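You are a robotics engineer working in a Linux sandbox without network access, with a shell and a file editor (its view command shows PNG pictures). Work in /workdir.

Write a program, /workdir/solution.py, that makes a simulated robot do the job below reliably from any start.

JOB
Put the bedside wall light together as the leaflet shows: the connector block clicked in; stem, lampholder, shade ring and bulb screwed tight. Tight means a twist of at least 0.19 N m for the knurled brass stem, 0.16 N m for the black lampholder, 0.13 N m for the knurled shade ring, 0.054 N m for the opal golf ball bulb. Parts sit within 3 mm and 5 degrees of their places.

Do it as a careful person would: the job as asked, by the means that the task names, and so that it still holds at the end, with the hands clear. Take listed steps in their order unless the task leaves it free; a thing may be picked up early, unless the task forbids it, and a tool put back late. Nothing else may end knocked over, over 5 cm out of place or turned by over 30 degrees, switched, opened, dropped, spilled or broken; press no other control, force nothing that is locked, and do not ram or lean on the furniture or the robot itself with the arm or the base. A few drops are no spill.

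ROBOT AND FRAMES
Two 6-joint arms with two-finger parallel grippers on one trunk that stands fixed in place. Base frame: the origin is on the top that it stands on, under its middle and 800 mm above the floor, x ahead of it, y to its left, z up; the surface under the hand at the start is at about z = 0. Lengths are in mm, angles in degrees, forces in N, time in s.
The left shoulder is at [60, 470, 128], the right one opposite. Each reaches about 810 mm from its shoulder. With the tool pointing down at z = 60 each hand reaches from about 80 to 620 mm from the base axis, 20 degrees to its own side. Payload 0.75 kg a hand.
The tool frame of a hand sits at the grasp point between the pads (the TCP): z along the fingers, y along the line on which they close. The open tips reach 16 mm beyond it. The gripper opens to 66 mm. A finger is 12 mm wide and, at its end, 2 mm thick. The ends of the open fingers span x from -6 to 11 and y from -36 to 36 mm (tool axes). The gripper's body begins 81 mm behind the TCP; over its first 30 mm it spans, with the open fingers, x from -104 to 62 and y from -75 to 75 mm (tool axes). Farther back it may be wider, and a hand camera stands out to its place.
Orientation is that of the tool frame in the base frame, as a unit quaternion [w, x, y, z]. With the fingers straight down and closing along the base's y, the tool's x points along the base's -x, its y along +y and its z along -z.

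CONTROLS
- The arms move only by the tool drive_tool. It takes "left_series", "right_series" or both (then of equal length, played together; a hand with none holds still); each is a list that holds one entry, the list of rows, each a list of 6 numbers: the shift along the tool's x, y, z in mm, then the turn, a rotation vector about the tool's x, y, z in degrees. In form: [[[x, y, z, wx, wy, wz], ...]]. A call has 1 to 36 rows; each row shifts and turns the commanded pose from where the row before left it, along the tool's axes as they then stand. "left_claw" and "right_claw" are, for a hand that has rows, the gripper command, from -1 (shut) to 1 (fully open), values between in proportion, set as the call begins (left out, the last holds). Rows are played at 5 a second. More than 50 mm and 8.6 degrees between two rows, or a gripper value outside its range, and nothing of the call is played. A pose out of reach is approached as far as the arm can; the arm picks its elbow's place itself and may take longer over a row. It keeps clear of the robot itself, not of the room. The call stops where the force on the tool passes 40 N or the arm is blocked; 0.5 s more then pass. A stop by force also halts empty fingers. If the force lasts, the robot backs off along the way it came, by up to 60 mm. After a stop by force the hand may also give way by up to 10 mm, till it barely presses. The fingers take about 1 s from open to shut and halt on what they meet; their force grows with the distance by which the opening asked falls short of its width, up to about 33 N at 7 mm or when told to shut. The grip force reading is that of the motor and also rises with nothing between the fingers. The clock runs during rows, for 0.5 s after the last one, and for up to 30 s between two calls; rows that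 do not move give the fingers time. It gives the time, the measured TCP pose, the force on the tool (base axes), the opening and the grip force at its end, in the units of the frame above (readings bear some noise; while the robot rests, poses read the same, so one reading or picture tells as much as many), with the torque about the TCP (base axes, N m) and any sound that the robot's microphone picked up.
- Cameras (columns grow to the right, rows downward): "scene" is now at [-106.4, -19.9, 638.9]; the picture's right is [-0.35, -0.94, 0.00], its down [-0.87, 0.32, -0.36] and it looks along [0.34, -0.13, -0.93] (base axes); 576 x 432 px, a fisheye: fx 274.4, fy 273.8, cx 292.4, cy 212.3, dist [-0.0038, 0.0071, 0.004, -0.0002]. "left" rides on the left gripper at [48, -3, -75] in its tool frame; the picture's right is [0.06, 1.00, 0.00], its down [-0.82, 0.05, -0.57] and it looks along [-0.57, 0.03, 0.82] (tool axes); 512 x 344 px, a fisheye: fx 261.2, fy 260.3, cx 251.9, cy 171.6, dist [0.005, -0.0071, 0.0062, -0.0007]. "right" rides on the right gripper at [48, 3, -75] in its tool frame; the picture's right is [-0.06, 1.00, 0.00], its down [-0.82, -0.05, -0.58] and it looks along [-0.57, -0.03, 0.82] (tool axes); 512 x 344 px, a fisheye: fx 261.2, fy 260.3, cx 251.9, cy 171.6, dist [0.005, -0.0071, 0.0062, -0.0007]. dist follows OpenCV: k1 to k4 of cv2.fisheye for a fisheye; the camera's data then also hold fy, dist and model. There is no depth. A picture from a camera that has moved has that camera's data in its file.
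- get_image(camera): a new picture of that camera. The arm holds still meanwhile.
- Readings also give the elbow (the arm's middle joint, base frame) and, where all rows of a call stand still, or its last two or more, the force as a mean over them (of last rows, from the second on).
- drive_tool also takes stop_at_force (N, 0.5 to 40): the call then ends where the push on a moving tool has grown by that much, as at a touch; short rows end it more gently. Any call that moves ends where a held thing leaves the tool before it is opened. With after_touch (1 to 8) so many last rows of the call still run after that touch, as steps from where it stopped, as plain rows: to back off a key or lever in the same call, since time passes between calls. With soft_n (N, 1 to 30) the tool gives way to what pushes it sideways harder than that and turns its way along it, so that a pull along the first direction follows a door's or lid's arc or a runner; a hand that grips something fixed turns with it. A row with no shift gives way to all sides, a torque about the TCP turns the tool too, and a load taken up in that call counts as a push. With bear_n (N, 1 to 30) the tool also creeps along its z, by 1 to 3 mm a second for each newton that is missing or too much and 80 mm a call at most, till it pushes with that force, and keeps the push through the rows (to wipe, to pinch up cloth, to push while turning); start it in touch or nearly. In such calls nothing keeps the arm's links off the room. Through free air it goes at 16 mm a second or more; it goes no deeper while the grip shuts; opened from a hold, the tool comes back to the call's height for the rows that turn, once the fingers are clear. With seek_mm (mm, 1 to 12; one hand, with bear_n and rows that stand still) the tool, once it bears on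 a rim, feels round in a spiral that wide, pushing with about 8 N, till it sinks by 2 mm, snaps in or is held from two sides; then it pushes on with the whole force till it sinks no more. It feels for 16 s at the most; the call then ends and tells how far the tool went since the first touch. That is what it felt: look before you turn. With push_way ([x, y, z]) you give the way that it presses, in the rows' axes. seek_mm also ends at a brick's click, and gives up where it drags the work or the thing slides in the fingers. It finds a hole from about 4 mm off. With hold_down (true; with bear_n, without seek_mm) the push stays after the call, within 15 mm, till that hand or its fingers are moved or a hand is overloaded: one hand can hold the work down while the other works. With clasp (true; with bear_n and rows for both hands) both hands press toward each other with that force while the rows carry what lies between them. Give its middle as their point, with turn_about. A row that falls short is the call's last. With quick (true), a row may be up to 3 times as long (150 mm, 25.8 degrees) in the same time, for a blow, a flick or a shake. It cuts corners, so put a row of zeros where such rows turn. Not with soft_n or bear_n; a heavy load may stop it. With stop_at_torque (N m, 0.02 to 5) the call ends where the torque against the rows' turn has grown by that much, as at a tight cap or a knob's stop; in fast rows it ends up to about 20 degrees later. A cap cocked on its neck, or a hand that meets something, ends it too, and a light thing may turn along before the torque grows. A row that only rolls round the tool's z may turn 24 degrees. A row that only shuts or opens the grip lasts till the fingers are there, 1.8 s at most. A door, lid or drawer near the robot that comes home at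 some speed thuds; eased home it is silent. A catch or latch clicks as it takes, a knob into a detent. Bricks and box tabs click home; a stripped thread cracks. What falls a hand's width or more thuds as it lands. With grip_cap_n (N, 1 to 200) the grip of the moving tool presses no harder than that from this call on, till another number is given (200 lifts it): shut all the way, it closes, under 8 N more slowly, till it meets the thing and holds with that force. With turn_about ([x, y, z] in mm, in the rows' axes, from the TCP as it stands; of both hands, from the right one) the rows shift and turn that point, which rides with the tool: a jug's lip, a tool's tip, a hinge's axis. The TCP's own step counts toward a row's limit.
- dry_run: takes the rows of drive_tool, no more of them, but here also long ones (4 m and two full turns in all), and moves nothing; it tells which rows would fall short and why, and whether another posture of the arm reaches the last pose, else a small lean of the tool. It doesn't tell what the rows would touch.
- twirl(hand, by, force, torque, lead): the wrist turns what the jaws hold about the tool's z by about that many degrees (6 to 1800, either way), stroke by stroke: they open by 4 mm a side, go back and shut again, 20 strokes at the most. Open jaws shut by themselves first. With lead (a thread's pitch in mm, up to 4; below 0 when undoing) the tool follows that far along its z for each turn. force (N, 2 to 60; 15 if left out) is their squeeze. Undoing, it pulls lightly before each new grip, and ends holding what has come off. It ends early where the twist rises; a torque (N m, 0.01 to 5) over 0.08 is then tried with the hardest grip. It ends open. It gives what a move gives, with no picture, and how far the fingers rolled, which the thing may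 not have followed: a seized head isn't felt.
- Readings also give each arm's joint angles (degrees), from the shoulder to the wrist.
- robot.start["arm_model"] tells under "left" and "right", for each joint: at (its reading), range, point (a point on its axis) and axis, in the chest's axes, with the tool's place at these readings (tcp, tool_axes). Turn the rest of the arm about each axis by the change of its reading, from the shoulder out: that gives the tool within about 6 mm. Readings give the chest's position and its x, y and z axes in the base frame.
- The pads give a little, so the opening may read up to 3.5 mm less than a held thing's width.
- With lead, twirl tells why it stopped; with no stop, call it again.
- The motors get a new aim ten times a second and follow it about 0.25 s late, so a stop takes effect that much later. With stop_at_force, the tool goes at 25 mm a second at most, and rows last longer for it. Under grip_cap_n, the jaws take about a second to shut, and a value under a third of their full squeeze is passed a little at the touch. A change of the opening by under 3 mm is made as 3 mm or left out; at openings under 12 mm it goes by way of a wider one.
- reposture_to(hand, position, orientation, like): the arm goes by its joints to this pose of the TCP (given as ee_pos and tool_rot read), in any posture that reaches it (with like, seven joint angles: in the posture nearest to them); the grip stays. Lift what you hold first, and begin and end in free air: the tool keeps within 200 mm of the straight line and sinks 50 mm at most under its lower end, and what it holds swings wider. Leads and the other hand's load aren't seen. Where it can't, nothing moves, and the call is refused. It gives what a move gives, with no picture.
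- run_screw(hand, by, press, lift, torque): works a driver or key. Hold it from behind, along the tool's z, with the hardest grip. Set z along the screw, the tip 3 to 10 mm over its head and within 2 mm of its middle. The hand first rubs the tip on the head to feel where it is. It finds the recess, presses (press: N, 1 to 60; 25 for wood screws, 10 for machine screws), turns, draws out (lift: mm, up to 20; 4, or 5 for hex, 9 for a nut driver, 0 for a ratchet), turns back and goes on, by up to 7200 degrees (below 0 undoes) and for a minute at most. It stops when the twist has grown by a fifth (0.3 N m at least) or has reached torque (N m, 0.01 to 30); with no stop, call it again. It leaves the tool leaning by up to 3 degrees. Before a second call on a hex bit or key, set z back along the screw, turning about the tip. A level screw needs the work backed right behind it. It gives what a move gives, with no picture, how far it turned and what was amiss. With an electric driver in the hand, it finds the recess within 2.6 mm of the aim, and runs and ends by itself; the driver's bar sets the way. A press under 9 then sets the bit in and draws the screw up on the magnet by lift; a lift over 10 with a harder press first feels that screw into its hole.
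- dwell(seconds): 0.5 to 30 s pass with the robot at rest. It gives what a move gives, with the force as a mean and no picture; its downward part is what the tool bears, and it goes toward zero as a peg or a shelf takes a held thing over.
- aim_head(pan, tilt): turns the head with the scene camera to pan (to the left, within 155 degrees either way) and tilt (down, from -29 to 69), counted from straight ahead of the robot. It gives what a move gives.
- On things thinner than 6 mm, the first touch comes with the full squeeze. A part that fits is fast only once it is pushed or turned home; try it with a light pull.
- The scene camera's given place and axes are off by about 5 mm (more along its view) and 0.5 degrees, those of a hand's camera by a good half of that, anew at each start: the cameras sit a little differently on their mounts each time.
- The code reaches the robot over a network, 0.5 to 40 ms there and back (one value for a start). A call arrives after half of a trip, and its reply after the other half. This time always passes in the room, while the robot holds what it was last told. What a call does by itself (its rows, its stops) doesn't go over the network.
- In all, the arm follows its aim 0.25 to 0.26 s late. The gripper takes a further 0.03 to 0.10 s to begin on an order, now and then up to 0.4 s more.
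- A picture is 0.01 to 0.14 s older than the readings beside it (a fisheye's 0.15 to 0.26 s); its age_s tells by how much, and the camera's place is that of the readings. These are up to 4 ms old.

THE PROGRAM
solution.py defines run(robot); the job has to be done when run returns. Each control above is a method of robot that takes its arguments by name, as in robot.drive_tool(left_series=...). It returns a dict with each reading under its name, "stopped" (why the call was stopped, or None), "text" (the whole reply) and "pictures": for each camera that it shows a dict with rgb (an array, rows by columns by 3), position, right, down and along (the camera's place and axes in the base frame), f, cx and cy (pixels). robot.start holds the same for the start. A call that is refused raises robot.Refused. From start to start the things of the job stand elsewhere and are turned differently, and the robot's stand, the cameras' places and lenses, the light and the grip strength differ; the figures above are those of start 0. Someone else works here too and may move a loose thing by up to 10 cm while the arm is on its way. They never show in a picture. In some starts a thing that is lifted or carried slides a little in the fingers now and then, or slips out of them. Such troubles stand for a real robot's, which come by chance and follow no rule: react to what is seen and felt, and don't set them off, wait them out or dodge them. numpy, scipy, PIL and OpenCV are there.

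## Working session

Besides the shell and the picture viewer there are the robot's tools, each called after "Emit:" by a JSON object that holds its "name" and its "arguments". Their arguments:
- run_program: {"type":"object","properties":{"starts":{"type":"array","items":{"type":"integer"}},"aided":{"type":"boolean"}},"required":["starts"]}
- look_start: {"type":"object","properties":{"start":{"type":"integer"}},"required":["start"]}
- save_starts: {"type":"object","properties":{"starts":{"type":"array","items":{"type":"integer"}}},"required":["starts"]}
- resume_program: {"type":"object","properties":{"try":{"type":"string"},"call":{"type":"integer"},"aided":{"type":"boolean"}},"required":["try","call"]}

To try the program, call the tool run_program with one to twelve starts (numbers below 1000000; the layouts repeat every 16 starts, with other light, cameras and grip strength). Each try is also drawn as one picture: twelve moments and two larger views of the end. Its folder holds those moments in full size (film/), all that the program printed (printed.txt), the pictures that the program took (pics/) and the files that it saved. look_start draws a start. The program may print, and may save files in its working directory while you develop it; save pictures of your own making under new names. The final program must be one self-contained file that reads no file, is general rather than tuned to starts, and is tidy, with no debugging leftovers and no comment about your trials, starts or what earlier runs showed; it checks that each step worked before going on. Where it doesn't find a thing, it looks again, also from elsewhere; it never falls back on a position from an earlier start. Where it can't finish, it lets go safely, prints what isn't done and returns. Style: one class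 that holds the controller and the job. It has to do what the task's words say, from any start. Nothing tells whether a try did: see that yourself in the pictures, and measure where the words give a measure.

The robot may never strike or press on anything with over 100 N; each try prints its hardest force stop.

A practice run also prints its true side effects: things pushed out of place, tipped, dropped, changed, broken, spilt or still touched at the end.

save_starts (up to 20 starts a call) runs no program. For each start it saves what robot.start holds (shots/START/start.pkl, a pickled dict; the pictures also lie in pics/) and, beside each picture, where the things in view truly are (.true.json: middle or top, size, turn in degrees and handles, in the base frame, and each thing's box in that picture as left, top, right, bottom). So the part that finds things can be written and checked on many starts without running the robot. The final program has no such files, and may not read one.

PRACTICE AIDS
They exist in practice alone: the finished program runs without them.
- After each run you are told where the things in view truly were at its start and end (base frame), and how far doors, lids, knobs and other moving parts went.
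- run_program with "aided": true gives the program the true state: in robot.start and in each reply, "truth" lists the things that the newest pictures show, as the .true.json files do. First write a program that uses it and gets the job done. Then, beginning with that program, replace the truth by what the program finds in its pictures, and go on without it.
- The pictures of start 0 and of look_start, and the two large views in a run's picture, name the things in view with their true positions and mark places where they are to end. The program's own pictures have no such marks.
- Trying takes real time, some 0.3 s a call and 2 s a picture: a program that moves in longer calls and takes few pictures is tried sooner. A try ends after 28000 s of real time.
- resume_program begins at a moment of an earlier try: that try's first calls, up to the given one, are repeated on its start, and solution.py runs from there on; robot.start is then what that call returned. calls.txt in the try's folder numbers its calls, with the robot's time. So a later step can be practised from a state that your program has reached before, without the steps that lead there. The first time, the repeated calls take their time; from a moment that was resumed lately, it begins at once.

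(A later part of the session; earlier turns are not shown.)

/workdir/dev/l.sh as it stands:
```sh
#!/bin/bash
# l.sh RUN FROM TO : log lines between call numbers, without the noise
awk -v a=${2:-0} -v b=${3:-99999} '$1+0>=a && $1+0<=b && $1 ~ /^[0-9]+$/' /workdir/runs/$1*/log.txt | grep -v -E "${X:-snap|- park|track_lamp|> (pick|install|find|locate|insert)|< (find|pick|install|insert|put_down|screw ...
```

Emit:
{"name": "run_program", "arguments": {"starts": [24,25,26,27,28,30,35,38], "aided": true}}

```text
start 24: the program ran to its end; ended at 1797 s after 899 calls; force stops 0; side effects: none; picture: runs/028_start24/film.png
truly, at the start (base frame, mm): brass wall light cover middle [295.0, 250.0, 25.0], turned -90.0 degrees; brass lampholder cup middle [410.0, 58.0, 20.0], turned -89.0 degrees; enamel dish shade middle [355.0, -155.0, 25.0], turned -90.0 degrees; lever connector block middle [210.0, 223.0, 19.0], turned 25.0 degrees; knurled brass stem middle [237.0, 84.0, 25.0], turned -155.0 degrees; black lampholder middle [371.0, 278.0, 31.0], turned 139.0 degrees; knurled shade ring middle [196.0, -111.0, 19.0], turned 37.0 degrees; opal golf ball bulb middle [310.0, -319.0, 27.0], turned -150.0 degrees; oak wall light pattress middle [310.0, 40.0, 40.0], turned -90.0 degrees; wall kit board middle [310.0, 40.0, 14.0], turned -90.0 degrees; arbor press ram middle [525.0, -280.0, 190.0], slid to -0.0 (shut 0.0, open 40.0); drill driver chuck middle [387.0, 460.0, 208.0], turned to -0.0 degrees (shut 0.0, open 360.0); bedside wall light leaflet middle [568.0, 58.0, 133.0], turned -90.0 degrees; fluted dowel middle [525.0, -280.0, 82.0], slid to 0.0 (shut 0.0, open 25.0); drill driver trigger middle [482.0, 460.0, 160.0], slid to -0.0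 (shut 0.0, open 8.0); drill driver direction switch middle [512.0, 456.0, 175.0], slid to 0.0 (shut 0.0, open 8.0)
truly, at the end (base frame, mm): brass wall light cover middle [346.0, 21.0, 51.0], turned 63.0 degrees; brass lampholder cup middle [346.0, 22.0, 112.0], turned -140.0 degrees; enamel dish shade middle [356.0, -156.0, 25.0], turned -90.0 degrees; knurled brass stem middle [346.0, 21.0, 91.0], turned -43.0 degrees; black lampholder middle [346.0, 21.0, 132.0], turned 116.0 degrees; knurled shade ring middle [197.0, -112.0, 19.0], turned 37.0 degrees; opal golf ball bulb middle [311.0, -320.0, 27.0], turned -150.0 degrees; glue gun switch middle [300.0, -570.0, 149.0], turned to -8.0 degrees (shut -8.0, open 8.0); drill driver chuck middle [387.0, 460.0, 208.0], turned to -0.0 degrees (shut 0.0, open 360.0); glue gun middle [286.0, -546.0, 73.0], turned -150.0 degrees
truly, parts that move: arbor press ram slides from 0 (shut) to 40 (open) mm: -0 at the start, -0 to -0 on the way, -0 at the end; drill driver chuck turns from 0 (shut) to 360 (open) degrees: -0 at the start, -0 to -0 on the way, -0 at the end; fluted dowel slides from 0 (shut) to 25 (open) mm: 0 at the start, 0 to 0 on the way, 0 at the end; drill driver trigger slides from 0 (shut) to 8 (open) mm: -0 at the start, -0 to -0 on the way, -0 at the end; drill driver direction switch slides from 0 (shut) to 8 (open) mm: 0 at the start, 0 to 0 on the way, 0 at the end; glue gun switch turns from -8 (shut) to 8 (open) degrees: -8 at the start, -8 to -8 on the way, -8 at the end; glue gun trigger slides from 0 (shut) to 12 (open) mm: -0 at the start, -0 to -0 on the way, -0 at the end; drill driver battery release button slides from 0 (shut) to 4 (open) mm: -0 at the start, -0 to -0 on the way, -0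 at the end
connector block: fitted
brass cover: fitted
stem: fitted
cup: fitted
lampholder: it slipped out of the fingers
lampholder: it is nowhere to be seen
lampholder: it is nowhere to be seen
lampholder: it is nowhere to be seen
lampholder: it is nowhere to be seen
Stopped: dev: too many setbacks.
Not done: lampholder, shade, shade ring, bulb.

start 25: the program ran to its end; ended at 1475 s after 751 calls; force stops 0; side effects: none; picture: runs/028_start25/film.png
truly, at the start (base frame, mm): brass wall light cover middle [350.0, 190.0, 25.0], turned 8.0 degrees; brass lampholder cup middle [408.0, 73.0, 20.0], turned -44.0 degrees; enamel dish shade middle [355.0, -155.0, 25.0], turned -90.0 degrees; lever connector block middle [236.0, 67.0, 19.0], turned 140.0 degrees; knurled brass stem middle [236.0, 136.0, 25.0], turned 37.0 degrees; black lampholder middle [427.0, 260.0, 31.0], turned -97.0 degrees; knurled shade ring middle [193.0, -110.0, 19.0], turned -123.0 degrees; opal golf ball bulb middle [325.0, -298.0, 35.0], turned -171.0 degrees; oak wall light pattress middle [310.0, 40.0, 40.0], turned -90.0 degrees; wall kit board middle [310.0, 40.0, 14.0], turned -90.0 degrees; arbor press ram middle [525.0, -280.0, 190.0], slid to -0.0 (shut 0.0, open 40.0); bedside wall light leaflet middle [566.0, 49.0, 133.0], turned -90.0 degrees; drill driver chuck middle [387.0, 460.0, 208.0], turned to -0.0 degrees (shut 0.0, open 360.0); dowel joint block middle [525.0, -280.0, 50.0], turned -90.0 degrees; arbor press lever middle [575.0, -328.0, 308.0], turned to -0.0 degrees (shut 0.0, open 100.0); drill driver middle [495.0, 460.0, 144.0], turned 90.0 degrees
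truly, at the end (base frame, mm): brass wall light cover middle [309.0, 41.0, 43.0], turned -90.0 degrees; enamel dish shade middle [308.0, 41.0, 132.0], turned 21.0 degrees; knurled brass stem middle [310.0, 41.0, 83.0], turned -28.0 degrees; black lampholder middle [310.0, 41.0, 124.0], turned -61.0 degrees; knurled shade ring middle [310.0, 41.0, 129.0], turned -166.0 degrees; opal golf ball bulb middle [310.0, 41.0, 169.0], turned -65.0 degrees; glue gun switch middle [300.0, -570.0, 149.0], turned to -8.0 degrees (shut -8.0, open 8.0); drill driver chuck middle [387.0, 460.0, 208.0], turned to -0.0 degrees (shut 0.0, open 360.0); oak wall light pattress middle [310.0, 41.0, 40.0], turned -90.0 degrees; wall kit board middle [310.0, 40.0, 14.0], turned -90.0 degrees
truly, parts that move: arbor press ram slides from 0 (shut) to 40 (open) mm: -0 at the start, -0 to -0 on the way, -0 at the end; drill driver chuck turns from 0 (shut) to 360 (open) degrees: -0 at the start, -0 to -0 on the way, -0 at the end; arbor press lever turns from 0 (shut) to 100 (open) degrees: -0 at the start, -0 to -0 on the way, -0 at the end; drill driver battery release button slides from 0 (shut) to 4 (open) mm: -0 at the start, -0 to -0 on the way, -0 at the end; glue gun switch turns from -8 (shut) to 8 (open) degrees: -8 at the start, -8 to -8 on the way, -8 at the end; laser level switch turns from -8 (shut) to 8 (open) degrees: -8 at the start, -8 to -8 on the way, -8 at the end; fluted dowel slides from 0 (shut) to 25 (open) mm: 0 at the start, 0 to 0 on the way, 0 at the end; drill driver trigger slides from 0 (shut) to 8 (open) mm: -0 at the start, -0 to -0 on the way, -0 at the end
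connector block: fitted
brass cover: fitted
stem: fitted
cup: fitted
lampholder: fitted
shade: fitted
shade ring: fitted
bulb: fitted
The wall light is put together.

start 26: the program ran to its end; ended at 1306 s after 611 calls; force stops 0; side effects: none; picture: runs/028_start26/film.png
truly, at the start (base frame, mm): brass wall light cover middle [245.0, 200.0, 25.0], turned -90.0 degrees; brass lampholder cup middle [354.0, -29.0, 20.0], turned 3.0 degrees; enamel dish shade middle [305.0, -205.0, 25.0], turned -90.0 degrees; lever connector block middle [171.0, 110.0, 19.0], turned -10.0 degrees; knurled brass stem middle [180.0, 275.0, 24.0], turned 3.0 degrees; black lampholder middle [371.0, 69.0, 31.0], turned -60.0 degrees; knurled shade ring middle [145.0, -155.0, 19.0], turned -40.0 degrees; opal golf ball bulb middle [364.0, -356.0, 30.0], turned -81.0 degrees; oak wall light pattress middle [260.0, -10.0, 40.0], turned -90.0 degrees; bedside wall light leaflet middle [525.0, 6.0, 133.0], turned -90.0 degrees; wall kit board middle [260.0, -10.0, 14.0], turned -90.0 degrees; drill driver chuck middle [337.0, 410.0, 208.0], turned to -0.0 degrees (shut 0.0, open 360.0); arbor press ram middle [475.0, -330.0, 190.0], slid to -0.0 (shut 0.0, open 40.0); laser level switch middle [540.0, 300.0, 88.0], turned to -8.0 degrees (shut -8.0, open 8.0); drill driver middle [445.0, 410.0, 144.0], turned 90.0 degrees; laser level middle [529.0, 300.0, 43.0], turned -90.0 degrees
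truly, at the end (base frame, mm): brass wall light cover middle [261.0, -11.0, 43.0], turned -90.0 degrees; enamel dish shade middle [259.0, -10.0, 132.0], turned 98.0 degrees; knurled brass stem middle [260.0, -10.0, 83.0], turned -168.0 degrees; black lampholder middle [260.0, -10.0, 124.0], turned -167.0 degrees; knurled shade ring middle [260.0, -10.0, 129.0], turned 89.0 degrees; opal golf ball bulb middle [260.0, -10.0, 169.0], turned 69.0 degrees; drill driver chuck middle [337.0, 410.0, 208.0], turned to -0.0 degrees (shut 0.0, open 360.0); oak wall light pattress middle [260.0, -10.0, 40.0], turned -90.0 degrees; wall kit board middle [260.0, -10.0, 14.0], turned -90.0 degrees; glue gun switch middle [250.0, -620.0, 149.0], turned to -8.0 degrees (shut -8.0, open 8.0)
truly, parts that move: drill driver chuck turns from 0 (shut) to 360 (open) degrees: -0 at the start, -0 to -0 on the way, -0 at the end; arbor press ram slides from 0 (shut) to 40 (open) mm: -0 at the start, -0 to -0 on the way, -0 at the end; laser level switch turns from -8 (shut) to 8 (open) degrees: -8 at the start, -8 to -8 on the way, -8 at the end; drill driver battery release button slides from 0 (shut) to 4 (open) mm: -0 at the start, -0 to -0 on the way, -0 at the end; arbor press lever turns from 0 (shut) to 100 (open) degrees: -0 at the start, -0 to -0 on the way, -0 at the end; glue gun switch turns from -8 (shut) to 8 (open) degrees: -8 at the start, -8 to -8 on the way, -8 at the end; fluted dowel slides from 0 (shut) to 25 (open) mm: 0 at the start, 0 to 0 on the way, 0 at the end; drill driver trigger slides from 0 (shut) to 8 (open) mm: -0 at the start, -0 to -0 on the way, -0 at the end
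connector block: fitted
brass cover: fitted
stem: fitted
cup: fitted
lampholder: fitted
shade: fitted
shade ring: the fingers slid off it
shade ring: fitted
bulb: fitted
The wall light is put together.

start 27: the program ran to its end; ended at 1308 s after 597 calls; force stops 0; side effects: none; picture: runs/028_start27/film.png
truly, at the start (base frame, mm): brass wall light cover middle [307.0, 212.0, 25.0], turned 83.0 degrees; brass lampholder cup middle [428.0, 205.0, 20.0], turned 93.0 degrees; enamel dish shade middle [355.0, -155.0, 25.0], turned -90.0 degrees; lever connector block middle [289.0, 307.0, 19.0], turned -2.0 degrees; knurled brass stem middle [227.0, 140.0, 24.0], turned 46.0 degrees; black lampholder middle [392.0, 289.0, 31.0], turned -126.0 degrees; knurled shade ring middle [243.0, -88.0, 19.0], turned -76.0 degrees; opal golf ball bulb middle [321.0, -312.0, 30.0], turned -91.0 degrees; oak wall light pattress middle [310.0, 40.0, 40.0], turned -90.0 degrees; drill driver chuck middle [387.0, 460.0, 208.0], turned to -0.0 degrees (shut 0.0, open 360.0); wall kit board middle [310.0, 40.0, 14.0], turned -90.0 degrees; arbor press ram middle [525.0, -280.0, 190.0], slid to -0.0 (shut 0.0, open 40.0); drill driver trigger middle [482.0, 460.0, 160.0], slid to -0.0 (shut 0.0, open 8.0); drill driver direction switch middle [512.0, 456.0, 175.0], slid to 0.0 (shut 0.0, open 8.0); drill driver middle [495.0, 460.0, 144.0], turned 90.0 degrees; laser level switch middle [590.0, 350.0, 88.0], turned to -8.0 degrees (shut -8.0, open 8.0)
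truly, at the end (base frame, mm): brass wall light cover middle [310.0, 42.0, 43.0], turned 90.0 degrees; brass lampholder cup middle [309.0, 41.0, 104.0], turned -172.0 degrees; enamel dish shade middle [308.0, 41.0, 132.0], turned -98.0 degrees; knurled brass stem middle [309.0, 42.0, 83.0], turned -22.0 degrees; black lampholder middle [309.0, 42.0, 124.0], turned -46.0 degrees; knurled shade ring middle [309.0, 42.0, 129.0], turned 168.0 degrees; opal golf ball bulb middle [309.0, 42.0, 169.0], turned 143.0 degrees; glue gun switch middle [300.0, -570.0, 149.0], turned to -8.0 degrees (shut -8.0, open 8.0); glue gun trigger middle [291.0, -554.0, 85.0], slid to -0.0 (shut 0.0, open 12.0); drill driver chuck middle [387.0, 460.0, 208.0], turned to -0.0 degrees (shut 0.0, open 360.0); glue gun middle [286.0, -546.0, 73.0], turned -150.0 degrees; oak wall light pattress middle [309.0, 42.0, 40.0], turned -91.0 degrees; wall kit board middle [309.0, 41.0, 14.0], turned -90.0 degrees
truly, parts that move: drill driver chuck turns from 0 (shut) to 360 (open) degrees: -0 at the start, -0 to -0 on the way, -0 at the end; arbor press ram slides from 0 (shut) to 40 (open) mm: -0 at the start, -0 to -0 on the way, -0 at the end; drill driver trigger slides from 0 (shut) to 8 (open) mm: -0 at the start, -0 to -0 on the way, -0 at the end; drill driver direction switch slides from 0 (shut) to 8 (open) mm: 0 at the start, 0 to 0 on the way, 0 at the end; laser level switch turns from -8 (shut) to 8 (open) degrees: -8 at the start, -8 to -8 on the way, -8 at the end; fluted dowel slides from 0 (shut) to 25 (open) mm: 0 at the start, 0 to 0 on the way, 0 at the end; drill driver battery release button slides from 0 (shut) to 4 (open) mm: -0 at the start, -0 to -0 on the way, -0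 at the end; arbor press lever turns from 0 (shut) to 100 (open) degrees: -0 at the start, -0 to -0 on the way, -0 at the end
connector block: fitted
brass cover: fitted
stem: fitted
cup: fitted
lampholder: it has been moved
lampholder: fitted
shade: fitted
shade ring: fitted
bulb: fitted
The wall light is put together.

start 28: the program ran to its end; ended at 1136 s after 507 calls; force stops 0; side effects: none; picture: runs/028_start28/film.png
truly, at the start (base frame, mm): brass wall light cover middle [365.0, 42.0, 25.0], turned -83.0 degrees; brass lampholder cup middle [225.0, 176.0, 20.0], turned 83.0 degrees; enamel dish shade middle [288.0, -191.0, 25.0], turned 86.0 degrees; lever connector block middle [164.0, 19.0, 19.0], turned -169.0 degrees; knurled brass stem middle [171.0, 279.0, 25.0], turned -9.0 degrees; black lampholder middle [366.0, 241.0, 31.0], turned -54.0 degrees; knurled shade ring middle [129.0, -145.0, 19.0], turned 144.0 degrees; opal golf ball bulb middle [391.0, -322.0, 29.0], turned -73.0 degrees; arbor press ram middle [475.0, -330.0, 190.0], slid to -0.0 (shut 0.0, open 40.0); drill driver chuck middle [337.0, 410.0, 208.0], turned to -0.0 degrees (shut 0.0, open 360.0); oak wall light pattress middle [260.0, -10.0, 40.0], turned -90.0 degrees; fluted dowel middle [475.0, -330.0, 82.0], slid to 0.0 (shut 0.0, open 25.0); wall kit board middle [260.0, -10.0, 14.0], turned -90.0 degrees; bedside wall light leaflet middle [535.0, 15.0, 133.0], turned -88.0 degrees; drill driver trigger middle [432.0, 410.0, 160.0], slid to -0.0 (shut 0.0, open 8.0); dowel joint block middle [475.0, -330.0, 50.0], turned -90.0 degrees
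truly, at the end (base frame, mm): brass wall light cover middle [260.0, -10.0, 43.0], turned -90.0 degrees; brass lampholder cup middle [259.0, -10.0, 104.0], turned 77.0 degrees; enamel dish shade middle [259.0, -10.0, 132.0], turned -135.0 degrees; black lampholder middle [259.0, -10.0, 124.0], turned -106.0 degrees; knurled shade ring middle [259.0, -10.0, 129.0], turned -76.0 degrees; opal golf ball bulb middle [391.0, -322.0, 29.0], turned -70.0 degrees; drill driver chuck middle [337.0, 410.0, 208.0], turned to -0.0 degrees (shut 0.0, open 360.0); glue gun switch middle [250.0, -620.0, 149.0], turned to -8.0 degrees (shut -8.0, open 8.0); oak wall light pattress middle [259.0, -10.0, 40.0], turned -90.0 degrees; wall kit board middle [260.0, -10.0, 14.0], turned -90.0 degrees; drill driver trigger middle [432.0, 410.0, 160.0], slid to -0.0 (shut 0.0, open 8.0); glue gun middle [236.0, -596.0, 73.0], turned -150.0 degrees
truly, parts that move: arbor press ram slides from 0 (shut) to 40 (open) mm: -0 at the start, -0 to -0 on the way, -0 at the end; drill driver chuck turns from 0 (shut) to 360 (open) degrees: -0 at the start, -0 to -0 on the way, -0 at the end; fluted dowel slides from 0 (shut) to 25 (open) mm: 0 at the start, 0 to 0 on the way, 0 at the end; drill driver trigger slides from 0 (shut) to 8 (open) mm: -0 at the start, -0 to -0 on the way, -0 at the end; drill driver direction switch slides from 0 (shut) to 8 (open) mm: 0 at the start, 0 to 0 on the way, 0 at the end; drill driver battery release button slides from 0 (shut) to 4 (open) mm: -0 at the start, -0 to -0 on the way, -0 at the end; glue gun switch turns from -8 (shut) to 8 (open) degrees: -8 at the start, -8 to -8 on the way, -8 at the end; arbor press lever turns from 0 (shut) to 100 (open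) degrees: -0 at the start, -0 to -0 on the way, -0 at the end
connector block: fitted
brass cover: it has been moved
brass cover: fitted
stem: fitted
cup: fitted
lampholder: fitted
shade: fitted
shade ring: fitted
bulb: no hand can take it from where it lies
bulb: no hand can take it from where it lies
bulb: no hand can take it from where it lies
bulb: no hand can take it from where it lies
Stopped: dev: too many setbacks.
Not done: bulb.

start 30: the program ran to its end; ended at 1341 s after 648 calls; force stops 0; side effects: none; picture: runs/028_start30/film.png
truly, at the start (base frame, mm): brass wall light cover middle [245.0, 200.0, 25.0], turned -90.0 degrees; brass lampholder cup middle [372.0, 142.0, 20.0], turned -96.0 degrees; enamel dish shade middle [305.0, -205.0, 25.0], turned -90.0 degrees; lever connector block middle [177.0, 239.0, 19.0], turned -23.0 degrees; knurled brass stem middle [168.0, 58.0, 25.0], turned -70.0 degrees; black lampholder middle [335.0, -47.0, 31.0], turned -175.0 degrees; knurled shade ring middle [153.0, -133.0, 19.0], turned 79.0 degrees; opal golf ball bulb middle [357.0, -367.0, 27.0], turned -152.0 degrees; arbor press lever middle [525.0, -378.0, 308.0], turned to -0.0 degrees (shut 0.0, open 100.0); arbor press ram middle [475.0, -330.0, 190.0], slid to -0.0 (shut 0.0, open 40.0); glue gun switch middle [250.0, -620.0, 149.0], turned to -8.0 degrees (shut -8.0, open 8.0); fluted dowel middle [475.0, -330.0, 82.0], slid to 0.0 (shut 0.0, open 25.0); spare battery release button middle [461.0, -625.0, 65.0], slid to -0.0 (shut 0.0, open 4.0); dowel joint block middle [475.0, -330.0, 50.0], turned -90.0 degrees; spare battery middle [520.0, -625.0, 77.0], turned -90.0 degrees; glue gun trigger middle [241.0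, -604.0, 85.0], slid to -0.0 (shut 0.0, open 12.0)
truly, at the end (base frame, mm): brass wall light cover middle [260.0, -9.0, 43.0], turned -89.0 degrees; brass lampholder cup middle [259.0, -9.0, 104.0], turned -132.0 degrees; enamel dish shade middle [260.0, -9.0, 132.0], turned 102.0 degrees; knurled brass stem middle [259.0, -8.0, 83.0], turned -168.0 degrees; black lampholder middle [259.0, -8.0, 124.0], turned 133.0 degrees; knurled shade ring middle [259.0, -8.0, 129.0], turned -160.0 degrees; opal golf ball bulb middle [259.0, -8.0, 169.0], turned 28.0 degrees; drill driver chuck middle [337.0, 410.0, 208.0], turned to -0.0 degrees (shut 0.0, open 360.0); glue gun switch middle [250.0, -620.0, 149.0], turned to -8.0 degrees (shut -8.0, open 8.0); glue gun trigger middle [241.0, -604.0, 85.0], slid to -0.0 (shut 0.0, open 12.0); oak wall light pattress middle [259.0, -8.0, 40.0], turned -89.0 degrees; wall kit board middle [259.0, -8.0, 14.0], turned -90.0 degrees; glue gun middle [236.0, -596.0, 73.0], turned -150.0 degrees
truly, parts that move: arbor press lever turns from 0 (shut) to 100 (open) degrees: -0 at the start, -0 to -0 on the way, -0 at the end; arbor press ram slides from 0 (shut) to 40 (open) mm: -0 at the start, -0 to -0 on the way, -0 at the end; glue gun switch turns from -8 (shut) to 8 (open) degrees: -8 at the start, -8 to -8 on the way, -8 at the end; fluted dowel slides from 0 (shut) to 25 (open) mm: 0 at the start, 0 to 0 on the way, 0 at the end; spare battery release button slides from 0 (shut) to 4 (open) mm: -0 at the start, -0 to -0 on the way, -0 at the end; glue gun trigger slides from 0 (shut) to 12 (open) mm: -0 at the start, -0 to -0 on the way, -0 at the end; drill driver chuck turns from 0 (shut) to 360 (open) degrees: -0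 at the start, -0 to -0 on the way, -0 at the end; drill driver trigger slides from 0 (shut) to 8 (open) mm: -0 at the start, -0 to -0 on the way, -0 at the end
connector block: fitted
brass cover: fitted
stem: fitted
cup: fitted
lampholder: fitted
shade: fitted
shade ring: fitted
bulb: it slipped out of the fingers
bulb: fitted
The wall light is put together.

start 35: the program ran to its end; ended at 1171 s after 545 calls; force stops 0; side effects: none; picture: runs/028_start35/film.png
truly, at the start (base frame, mm): brass wall light cover middle [257.0, 160.0, 25.0], turned 98.0 degrees; brass lampholder cup middle [335.0, 150.0, 20.0], turned -90.0 degrees; enamel dish shade middle [305.0, -205.0, 25.0], turned -90.0 degrees; lever connector block middle [172.0, 269.0, 19.0], turned -147.0 degrees; knurled brass stem middle [189.0, 205.0, 25.0], turned 11.0 degrees; black lampholder middle [357.0, 209.0, 31.0], turned -57.0 degrees; knurled shade ring middle [180.0, -170.0, 19.0], turned -90.0 degrees; opal golf ball bulb middle [395.0, -330.0, 35.0], turned 123.0 degrees; arbor press ram middle [475.0, -330.0, 190.0], slid to -0.0 (shut 0.0, open 40.0); oak wall light pattress middle [260.0, -10.0, 40.0], turned -90.0 degrees; wall kit board middle [260.0, -10.0, 14.0], turned -90.0 degrees; bedside wall light leaflet middle [536.0, -14.0, 133.0], turned -92.0 degrees; drill driver chuck middle [337.0, 410.0, 208.0], turned to -0.0 degrees (shut 0.0, open 360.0); arbor press lever middle [525.0, -378.0, 308.0], turned to -0.0 degrees (shut 0.0, open 100.0); fluted dowel middle [475.0, -330.0, 82.0], slid to 0.0 (shut 0.0, open 25.0); laser level switch middle [540.0, 300.0, 88.0], turned to -8.0 degrees (shut -8.0, open 8.0)
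truly, at the end (base frame, mm): brass wall light cover middle [261.0, -11.0, 43.0], turned 90.0 degrees; brass lampholder cup middle [261.0, -9.0, 104.0], turned -67.0 degrees; enamel dish shade middle [261.0, -9.0, 132.0], turned 98.0 degrees; knurled brass stem middle [260.0, -10.0, 83.0], turned -61.0 degrees; black lampholder middle [260.0, -10.0, 124.0], turned -62.0 degrees; knurled shade ring middle [260.0, -10.0, 129.0], turned 23.0 degrees; opal golf ball bulb middle [395.0, -330.0, 35.0], turned 125.0 degrees; drill driver chuck middle [337.0, 410.0, 208.0], turned to -0.0 degrees (shut 0.0, open 360.0); glue gun switch middle [250.0, -620.0, 149.0], turned to -8.0 degrees (shut -8.0, open 8.0); oak wall light pattress middle [260.0, -10.0, 40.0], turned -90.0 degrees; wall kit board middle [260.0, -10.0, 14.0], turned -90.0 degrees; glue gun middle [236.0, -596.0, 73.0], turned -150.0 degrees
truly, parts that move: arbor press ram slides from 0 (shut) to 40 (open) mm: -0 at the start, -0 to -0 on the way, -0 at the end; drill driver chuck turns from 0 (shut) to 360 (open) degrees: -0 at the start, -0 to -0 on the way, -0 at the end; arbor press lever turns from 0 (shut) to 100 (open) degrees: -0 at the start, -0 to -0 on the way, -0 at the end; fluted dowel slides from 0 (shut) to 25 (open) mm: 0 at the start, 0 to 0 on the way, 0 at the end; laser level switch turns from -8 (shut) to 8 (open) degrees: -8 at the start, -8 to -8 on the way, -8 at the end; drill driver trigger slides from 0 (shut) to 8 (open) mm: -0 at the start, -0 to -0 on the way, -0 at the end; drill driver direction switch slides from 0 (shut) to 8 (open) mm: 0 at the start, 0 to 0 on the way, 0 at the end; glue gun switch turns from -8 (shut) to 8 (open) degrees: -8 at the start, -8 to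 -8 on the way, -8 at the end
connector block: fitted
brass cover: fitted
stem: fitted
cup: fitted
lampholder: fitted
shade: fitted
shade ring: fitted
bulb: no hand can take it from where it lies
bulb: no hand can take it from where it lies
bulb: no hand can take it from where it lies
bulb: no hand can take it from where it lies
bulb: no hand can take it from where it lies
Stopped: dev: too many setbacks.
Not done: bulb.

start 38: the program ran to its end; ended at 1310 s after 605 calls; force stops 0; side effects: none; picture: runs/028_start38/film.png
truly, at the start (base frame, mm): brass wall light cover middle [245.0, 200.0, 25.0], turned -90.0 degrees; brass lampholder cup middle [367.0, 92.0, 20.0], turned 90.0 degrees; enamel dish shade middle [305.0, -205.0, 25.0], turned -90.0 degrees; lever connector block middle [158.0, 21.0, 19.0], turned 0.0 degrees; knurled brass stem middle [184.0, -33.0, 25.0], turned -107.0 degrees; black lampholder middle [324.0, 199.0, 31.0], turned -129.0 degrees; knurled shade ring middle [116.0, -153.0, 17.0], turned -110.0 degrees; opal golf ball bulb middle [390.0, -374.0, 35.0], turned 145.0 degrees; oak wall light pattress middle [260.0, -10.0, 40.0], turned -90.0 degrees; bedside wall light leaflet middle [528.0, -26.0, 133.0], turned -88.0 degrees; wall kit board middle [260.0, -10.0, 14.0], turned -90.0 degrees; arbor press ram middle [475.0, -330.0, 190.0], slid to -0.0 (shut 0.0, open 40.0); arbor press lever middle [525.0, -378.0, 308.0], turned to -0.0 degrees (shut 0.0, open 100.0); fluted dowel middle [475.0, -330.0, 82.0], slid to 0.0 (shut 0.0, open 25.0); laser level switch middle [540.0, 300.0, 88.0], turned to -8.0 degrees (shut -8.0, open 8.0); dowel joint block middle [475.0, -330.0, 50.0], turned -90.0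 degrees
truly, at the end (base frame, mm): brass wall light cover middle [260.0, -11.0, 43.0], turned -89.0 degrees; enamel dish shade middle [259.0, -9.0, 132.0], turned 98.0 degrees; knurled brass stem middle [260.0, -10.0, 83.0], turned 69.0 degrees; black lampholder middle [260.0, -10.0, 124.0], turned 20.0 degrees; knurled shade ring middle [260.0, -10.0, 129.0], turned -74.0 degrees; opal golf ball bulb middle [260.0, -10.0, 169.0], turned -143.0 degrees; drill driver chuck middle [337.0, 410.0, 208.0], turned to -0.0 degrees (shut 0.0, open 360.0); oak wall light pattress middle [260.0, -10.0, 40.0], turned -90.0 degrees; wall kit board middle [260.0, -10.0, 14.0], turned -90.0 degrees; glue gun switch middle [250.0, -620.0, 149.0], turned to -8.0 degrees (shut -8.0, open 8.0); drill driver trigger middle [432.0, 410.0, 160.0], slid to -0.0 (shut 0.0, open 8.0)
truly, parts that move: arbor press ram slides from 0 (shut) to 40 (open) mm: -0 at the start, -0 to -0 on the way, -0 at the end; arbor press lever turns from 0 (shut) to 100 (open) degrees: -0 at the start, -0 to -0 on the way, -0 at the end; fluted dowel slides from 0 (shut) to 25 (open) mm: 0 at the start, 0 to 0 on the way, 0 at the end; laser level switch turns from -8 (shut) to 8 (open) degrees: -8 at the start, -8 to -8 on the way, -8 at the end; drill driver trigger slides from 0 (shut) to 8 (open) mm: -0 at the start, -0 to -0 on the way, -0 at the end; drill driver battery release button slides from 0 (shut) to 4 (open) mm: -0 at the start, -0 to -0 on the way, -0 at the end; glue gun switch turns from -8 (shut) to 8 (open) degrees: -8 at the start, -8 to -8 on the way, -8 at the end; glue gun trigger slides from 0 (shut) to 12 (open) mm: -0 at the start, -0 to -0 on the way, -0 at the end
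connector block: fitted
brass cover: it has been moved
brass cover: fitted
stem: fitted
cup: fitted
lampholder: fitted
shade: fitted
shade ring: fitted
bulb: fitted
The wall light is put together.
```

```bash
cd /workdir; grep -n -E "XX|!!" runs/028_start24/log.txt | grep -v "torque grew" | cut -c1-150 | head; N=$(grep -E "> fit lampholder" runs/028_start24/log.txt | awk '{print $1}'); X="park|  fit |survey|MARK|track|withdraw|release|recover|snap|shut|> (find|locate|pick|insert|install)" dev/l.sh 028_start24 $N $((N+190)) | cut -c1-200 | head -70
```

```text
70:  56  117    !! None | snap
391: 310  630     !! stopped in row 7 (left hand): the held thing left the tool; the commanded pose is now the measured one | thud
392: 310  632    XX carry it slipped out of the fingers [l [-99.7 -72.8 199.0] t0 r-4 o0.0 F[ 0.4 -1.6  1.8] tw0.02]
856: 744 1466  XX find it is nowhere to be seen
908: 798 1578  XX find it is nowhere to be seen
965: 852 1696  XX find it is nowhere to be seen
1014: 898 1793  XX find it is nowhere to be seen
1017: 898 1793  XX recover dev: too many setbacks
 243 485 < inspect True cup: mine [-1.2 0.3 104.9] t0.1 ERR [-0.2 1.3 0.9] t0 y-104 
 243 485 < fit cpu 5
 243 485 > fit lampholder
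 249 503 < locate True lampholder: mine [57.9 240.0 32.4] t101.3 ERR [1.0 1.0 1.4] t102 y139 
 249 503 < find cpu 4
 249 503 - choose_move move(lampholder left tilt 105 w 39 final False <[44.8 219.2 37.3] t101.3 h58> -> <[-105.0 -50.5 35.5] t102.0 h-90>) 
 251 508 - confirm (<[44.4 218.8 37.4] t101.3 h57>,0.6) [l [53.7 233.5 88.4] t4 r-97 o65.7 F[0.2 0.3 3.5] tw0.05] lampholder: mine [57.6 239.5 32.5] t101.3 ERR [0.7 0.5 1.5] t102 y139 
 253 510 - confirm (<[44.1 218.7 37.5] t101.7 h58>,0.4) [l [54.0 234.4 68.3] t4 r-97 o65.7 F[1.0 -2.1 3.4] tw-0.00] lampholder: mine [57.2 239.4 32.4] t101.7 ERR [0.4 0.4 1.4] t102 y139 
 261 521 - measure_held fit(0.82 of 69 x[-0.5 0.2 -0.0 0.1 -0.3 0.4]) lampholder: mine [56.2 240.5 60.3] t101.5 ERR [0.4 0.5 2.3] t102 y139 grip <[20.6 0.5 4.9] t75.5 h-179> 
 261 521 < pick 
 261 521 > put_down left <[-105.0 -50.5 35.5] t102.0 h-90>
 264 532 - measure_held fit(0.72 of 66 x[0.1 -0.5 0.0 -0.0 0.1 -0.3]) lampholder: mine [-103.3 -75.7 61.9] t102.3 ERR [0.4 1.2 1.9] t102 y-8 grip <[20.7 -0.0 4.9] t75.4 h-179> 
 264 532 - carry [l [-103.1 -71.7 73.0] t2 r13 foot [-103.5 -51.2 67.2] t102.3 o38.1 F[1.2 -3.8 3.1] tw-0.05] 
 265 534 - hover [l [-103.4 -71.3 47.7] t2 r13 foot [-103.6 -50.8 41.9] t102.2 o38.1 F[1.1 -2.6 3.1] tw-0.04] 
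 266 535 - lower <[-103.6 -51.6 37.1] t101.8 h-90> [l [-103.4 -72.0 43.0] t3 r13 foot [-103.6 -51.6 37.1] t101.8 o38.1 F[1.7 -3.7 12.0] tw0.03] 
 270 542 < put_down [l [-103.3 -69.7 85.4] t3 r13 o66.0 F[-0.8 2.6 -4.3] tw0.06] 
 274 549 < locate True lampholder: mine [-104.2 -77.1 32.8] t102.3 ERR [-0.6 0.7 1.8] t102 y-9 
 274 549 < find 
 274 549 - choose_move move(lampholder right tilt 60 w 27 final False <[-104.0 -52.7 38.1] t102.3 h-90> -> <[-105.0 -75.0 12.0] t0.0 h120>) 
 277 566 - confirm (<[-105.6 -51.5 38.1] t102.6 h-92>,2.5) [r [-93.7 -123.9 67.7] t45 r88 o66.0 F[0.4 1.2 2.6] tw0.06] lampholder: mine [-106.4 -75.8 32.7] t102.6 ERR [-2.7 2.0 1.7] t102 y-9
 279 568 - confirm (<[-105.9 -51.0 38.0] t102.4 h-91>,0.5) [r [-100.5 -109.1 53.5] t45 r85 o66.0 F[-2.1 -5.9 2.9] tw-0.01] lampholder: mine [-106.5 -75.4 32.6] t102.4 ERR [-2.8 2.4 1.6] t102
 285 578 - measure_held fit(0.81 of 74 x[0.3 0.4 0.1 -0.0 -0.7 0.0]) lampholder: mine [-107.1 -75.7 59.2] t101.4 ERR [-2.5 2.2 2.2] t101 y-8 grip <[29.9 0.5 26.8] t120.9 h-180> 
 285 578 < pick 
 285 578 > put_down right <[-105.0 -75.0 12.0] t0.0 h120>
 288 590 - measure_held fit(0.77 of 73 x[0.6 -0.7 0.1 0.0 -0.4 -0.0]) lampholder: mine [-101.6 -74.5 68.5] t0.6 ERR [-1.9 1.3 0.5] t0 y-102 grip <[30.4 -0.2 27.1] t121.3 h-180> 
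 288 590 - carry [r [-98.3 -81.1 83.5] t59 r-131 foot [-101.5 -74.2 43.5] t0.6 o26.4 F[-3.8 -3.9 2.0] tw0.04] 
 289 591 - hover [r [-102.9 -81.4 57.9] t59 r-135 foot [-106.3 -74.9 17.8] t0.1 o26.4 F[0.8 -0.6 2.0] tw-0.04] 
 290 593 - lower <[-103.8 -74.7 13.1] t0.3 h120> [r [-100.4 -81.5 53.1] t59 r-137 foot [-103.8 -74.7 13.1] t0.3 o26.4 F[-2.0 -2.3 6.7] tw-0.02] 
 294 600 < put_down [r [-81.2 -116.5 73.6] t59 r-134 o66.0 F[3.4 2.9 -4.8] tw0.00] 
 298 610 < locate True lampholder: mine [-103.3 -75.3 39.9] t0.4 ERR [-1.6 1.5 2.9] t0 y-102 
 298 610 < find 
 298 610 - choose_move move(lampholder left tilt 0 w 27 final True <[-103.1 -75.4 14.9] t0.4 h-75> -> <[0.0 0.0 99.0] t0.0 h-60>) 
 301 619 - confirm (<[-102.0 -74.9 14.9] t0.2 h-75>,1.3) [l [-101.2 -75.0 107.3] t1 r-2 o66.0 F[-3.6 9.6 -0.6] tw-0.00] lampholder: mine [-102.0 -74.9 39.9] t0.2 ERR [-0.4 1.9 2.9] t0 y-102 
 303 620 - confirm (<[-101.9 -74.5 14.9] t0.1 h-75>,0.3) [l [-102.2 -75.1 85.5] t0 r-2 o66.0 F[0.7 -3.5 4.4] tw-0.03] lampholder: mine [-101.9 -74.6 39.9] t0.1 ERR [-0.3 2.2 2.9] t0 y-102 
 309 630 - measure_held fit(0.95 of 39 x[-0.2 -0.3 0.0 0.0 0.5 0.0]) lampholder: mine [-101.9 -74.3 66.7] t0.8 ERR [-0.2 1.5 2.7] t1 y-102 grip <[0.2 -0.5 45.8] t179.4 h180> 
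 309 630 < pick 
 310 630 !! stopped in row 7 (left hand): the held thing left the tool; the commanded pose is now the measured one | thud
 310 632 XX carry it slipped out of the fingers [l [-99.7 -72.8 199.0] t0 r-4 o0.0 F[0.4 -1.6 1.8] tw0.02]
 318 646 < locate True lampholder: mine [-200.4 -128.4 20.6] t102.5 ERR [-1.7 3.1 1.6] t102 y-56 
 318 646 < find 
 318 646 - choose_move move(lampholder right tilt 50 w 27 final False <[-222.2 -139.4 26.0] t102.5 h27> -> <[-105.0 -50.0 12.0] t0.0 h-75>) cpu 3
 320 656 - confirm (<[-220.0 -136.8 25.8] t102.4 h26>,3.4) [r [-154.6 -104.9 53.3] t52 r-149 o66.0 F[-5.1 -9.8 1.4] tw-0.01] lampholder: mine [-198.2 -125.9 20.5] t102.4 ERR [0.6 5.6 1.5] t1
 324 659 - confirm (<[-220.2 -137.0 25.7] t102.5 h27>,0.3) [r [-167.8 -111.2 39.9] t53 r-150 o66.0 F[4.7 9.8 -1.7] tw0.03] lampholder: mine [-198.4 -126.1 20.3] t102.5 ERR [0.4 5.4 1.3] t102
 330 669 - measure_held fit(0.80 of 30 x[0.6 0.0 0.1 -0.0 2.3 -0.0]) lampholder: mine [-198.5 -125.8 49.3] t100.2 ERR [1.2 5.7 1.3] t102 y-57 grip <[-22.8 0.0 33.6] t132.3 h0> 
 330 669 < pick 
 330 669 > put_down right <[-105.0 -50.0 12.0] t0.0 h-75>
 333 683 - measure_held fit(0.96 of 29 x[-0.7 0.2 0.0 0.1 0.8 0.2]) lampholder: mine [-104.1 -51.6 67.2] t0.7 ERR [-2.0 1.2 5.2] t2 y-16 grip <[-23.2 0.1 33.9] t133.1 h0> 
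 333 683 - carry [r [-102.0 -60.4 82.2] t48 r75 foot [-104.3 -51.3 42.2] t0.7 o26.4 F[-0.1 0.7 3.0] tw0.05] 
 335 686 - hover [r [-104.2 -58.4 57.7] t47 r70 foot [-106.5 -49.8 17.6] t0.3 o26.4 F[1.2 3.8 1.5] tw-0.01] 
 336 688 - lower <[-102.1 -47.2 17.4] t1.0 h-76> [r [-100.1 -56.5 57.4] t48 r67 foot [-102.1 -47.2 17.4] t1.0 o26.4 F[-0.1 -1.6 11.0] tw-0.13] 
 340 694 < put_down [r [-90.1 -90.5 84.5] t47 r71 o65.4 F[3.1 6.8 -2.8] tw0.03] 
 344 703 < locate True lampholder: mine [-101.6 -47.9 39.4] t0.5 ERR [-1.5 0.9 2.4] t0 y-16 
 344 703 < find 
 344 703 - choose_move move(lampholder left tilt 0 w 27 final True <[-101.8 -47.9 14.4] t0.5 h-75> -> <[0.0 0.0 99.0] t0.0 h-60>) 
 347 711 - confirm (<[-100.4 -47.6 14.4] t0.4 h-75>,1.3) [l [-98.9 -46.7 105.5] t0 r-0 o66.0 F[-4.0 10.7 -1.9] tw0.02] lampholder: mine [-100.3 -47.7 39.4] t0.4 ERR [-0.1 1.0 2.4] t0 y-16 
 349 713 - confirm (<[-100.4 -47.0 14.5] t0.2 h-75>,0.6) [l [-100.3 -48.8 86.1] t0 r-1 o66.0 F[1.2 -3.0 4.2] tw-0.02] lampholder: mine [-100.4 -47.1 39.5] t0.2 ERR [-0.2 1.6 2.5] t0 y-16 
 358 725 - measure_held fit(0.93 of 39 x[-0.3 0.0 -0.0 0.1 0.2 -0.0]) lampholder: mine [-99.9 -47.2 67.4] t0.6 ERR [-0.7 1.5 2.4] t0 y-16 grip <[0.4 0.2 47.1] t179.7 h180> 
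 358 725 < pick 
 361 736 - measure_held fit(0.67 of 37 x[-0.5 0.4 0.0 -0.0 -0.8 0.0]) lampholder: mine [-0.1 0.6 149.8] t0.9 ERR [-0.0 -0.4 2.8] t0 y155 grip <[-0.4 0.6 47.2] t179.3 h180> 
 361 736 - carry [l [0.5 0.5 172.0] t0 r-165 foot [-0.2 1.0 124.8] t0.9 o26.0 F[7.4 -13.5 3.0] tw0.00] 
 363 739 - hover [l [0.5 0.5 161.5] t1 r-165 foot [0.1 0.3 114.3] t0.1 o26.0 F[-0.5 -1.3 1.9] tw0.03] 
 364 741 - lower <[0.3 -0.2 107.6] t0.2 h102> [l [0.6 0.0 154.8] t1 r-165 foot [0.3 -0.2 107.6] t0.2 o26.0 F[4.1 -7.4 13.2] tw-0.01] 
 364 741 < insert <[0.3 -0.2 99.0] t0.0 h102> [l [0.6 0.0 154.8] t1 r-165 foot [0.3 -0.2 107.6] t0.2 o26.0 F[4.1 -7.4 13.2] tw-0.01] 
 365 743 > screw left lampholder
 367 751 - stroke False [l [1.0 -0.4 153.0] t1 r164 o26.4 F[0.2 1.8 4.7] tw0.03] 
 373 762 - regrip [l [-0.1 0.5 152.5] t0 r-165 o26.7 F[-4.0 6.9 -0.1] tw0.03] lampholder: mine [0.0 0.0 130.9] t0.0 ERR [0.0 0.0 1.9] t0 y-178 
 375 768 - stroke False [l [-0.1 0.4 150.9] t0 r164 o26.7 F[-1.7 4.4 -0.3] tw0.06] 
 382 780 - regrip [l [-0.4 0.6 150.6] t0 r-165 o27.0 F[2.1 -4.0 -0.7] tw-0.00] lampholder: mine [0.0 0.0 129.5] t0.0 ERR [0.0 0.0 2.5] t0 y-148 
 384 788 - stroke False [l [-0.8 0.9 151.9] t0 r164 o27.0 F[0.9 -1.5 -4.2] tw0.04] 
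 391 800 - regrip [l [-0.4 0.1 148.2] t0 r-165 o27.0 F[-3.4 2.6 3.1] tw0.04] lampholder: mine [0.0 0.0 128.1] t0.0 ERR [0.0 0.0 2.1] t0 y-117 
```

```bash
cd /workdir; X="park|survey|MARK|track|withdraw|release|recover|shut|> (find|locate|pick|insert|install)" dev/l.sh 028_start24 391 720 | grep -E "stroke|tighten|XX|!!|inspect|screw|regrip|reach" | cut -c1-150 | awk 'NR<=16 || NR%4==0' | head -50; grep -h -E "< (locate|inspect) True lampholder" runs/02[68]*/log.txt | sed -E 's/.*(locate|inspect).*mine \[(.*)\] (t[0-9.]+) ERR \[(.*)\].*/\1 \3 \4/' | awk '{k=$1 ((substr($2,2)+0)<20?"up":"lying"); n[k]++; s[k]+=$5; q[k]+=$5*$5} END{for(k in n) print k,n[k],s[k]/n[k],sqrt(q[k]/n[k]-(s[k]/n[k])^2)}'
```

```text
 391 800 - regrip [l [-0.4 0.1 148.2] t0 r-165 o27.0 F[-3.4 2.6 3.1] tw0.04] lampholder: mine [0.0 0.0 128.1] t0.0 ERR [0.0 0.0 2.1] t0 y-117 
 393 800 !! stopped in row 6 (left hand): the torque grew by the amount asked; the commanded pose is now the measured one | None
 393 803 - stroke True [l [2.7 -1.7 147.3] t1 r-98 o27.0 F[0.4 -2.2 -1.3] tw-0.01] 
 401 814 - regrip [l [-0.8 0.6 148.9] t0 r-165 o26.7 F[0.0 -2.4 9.0] tw-0.01] lampholder: mine [0.0 0.0 127.9] t0.0 ERR [0.0 0.0 1.9] t0 y177 
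 403 824 - tighten False [l [1.2 0.6 149.0] t0 r-137 o26.4 F[-0.6 1.2 -0.1] tw0.08] 
 410 833 - regrip [l [-1.2 -0.3 147.9] t0 r-165 o26.7 F[5.2 -8.7 -0.7] tw0.01] lampholder: mine [0.0 0.0 127.9] t0.0 ERR [0.0 0.0 1.9] t0 y150 
 412 840 - stroke False [l [-2.3 -0.1 148.6] t0 r164 o26.7 F[-0.1 1.0 -4.4] tw-0.02] 
 418 851 - regrip [l [-0.3 -0.1 147.9] t0 r-165 o27.0 F[-1.9 2.6 2.6] tw0.02] lampholder: mine [0.0 0.0 126.5] t0.0 ERR [0.0 0.0 2.5] t0 y-105 
 420 852 !! stopped in row 14 (left hand): the torque grew by the amount asked; the commanded pose is now the measured one | None
 420 858 - stroke True [l [2.3 -2.6 146.9] t1 r-82 o27.0 F[2.1 -2.4 -1.1] tw-0.05] 
 429 870 - regrip [l [-0.4 -1.3 145.7] t0 r-165 o26.7 F[-4.5 7.9 -0.1] tw-0.02] lampholder: mine [0.0 0.0 126.1] t0.0 ERR [0.0 0.0 2.1] t0 y175 
 431 884 - tighten False [l [1.1 -1.6 145.3] t0 r-138 o26.4 F[2.1 -4.0 7.2] tw0.23] 
 439 893 - regrip [l [-1.3 0.8 147.0] t0 r-165 o26.7 F[4.1 -9.5 0.8] tw-0.03] lampholder: mine [0.0 0.0 126.1] t0.0 ERR [0.0 0.0 2.1] t0 y148 
 441 894 !! stopped in row 2 (left hand): the torque grew by the amount asked; the commanded pose is now the measured one | None
 441 895 - stroke True [l [-1.3 2.0 147.0] t0 r-164 o26.7 F[-4.8 6.6 0.8] tw-0.17] 
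 450 907 - regrip [l [-0.8 -0.2 148.9] t0 r-165 o26.4 F[-5.2 7.3 0.5] tw0.03] lampholder: mine [0.0 0.0 126.1] t0.0 ERR [0.0 0.0 2.1] t0 y148 
 456 917 > inspect lampholder
 473 956 > screw left lampholder
 491 978 - regrip [l [-1.3 -0.6 148.5] t0 r-165 o26.4 F[-4.3 6.6 0.6] tw-0.01] lampholder: mine [0.0 0.0 127.2] t0.0 ERR [0.0 0.0 3.2] t0 y147 
 497 988 > inspect lampholder
 514 1027 > screw left lampholder
 525 1041 !! stopped in row 7 (left hand): the torque grew by the amount asked; the commanded pose is now the measured one | None
 535 1061 < inspect False lampholder: mine [0.0 0.0 127.6] t0.0 ERR [0.0 0.0 3.6] t0 y144 
 574 1149 < reach_thread left 
 585 1163 - regrip [l [-1.2 -0.9 149.1] t1 r-165 o26.4 F[1.9 -3.3 9.3] tw0.02] lampholder: mine [0.0 0.0 126.4] t0.0 ERR [0.0 0.0 2.4] t0 y144 
 591 1174 > inspect lampholder
 608 1213 > screw left lampholder
 625 1235 - regrip [l [-1.2 -0.4 146.9] t0 r-165 o26.7 F[1.7 -3.3 7.8] tw0.04] lampholder: mine [0.0 0.0 127.1] t0.0 ERR [0.0 0.0 3.1] t0 y144 
 631 1245 > inspect lampholder
 649 1284 > screw left lampholder
 666 1305 - regrip [l [-1.6 0.4 150.2] t0 r-165 o26.4 F[-2.7 6.5 -0.3] tw0.00] lampholder: mine [0.0 0.0 127.5] t0.0 ERR [0.0 0.0 3.5] t0 y144 
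 672 1315 > inspect lampholder
locateup 16 2.21875 0.740117
inspectup 20 1.955 0.785796
locatelying 21 1.29048 0.539757
```

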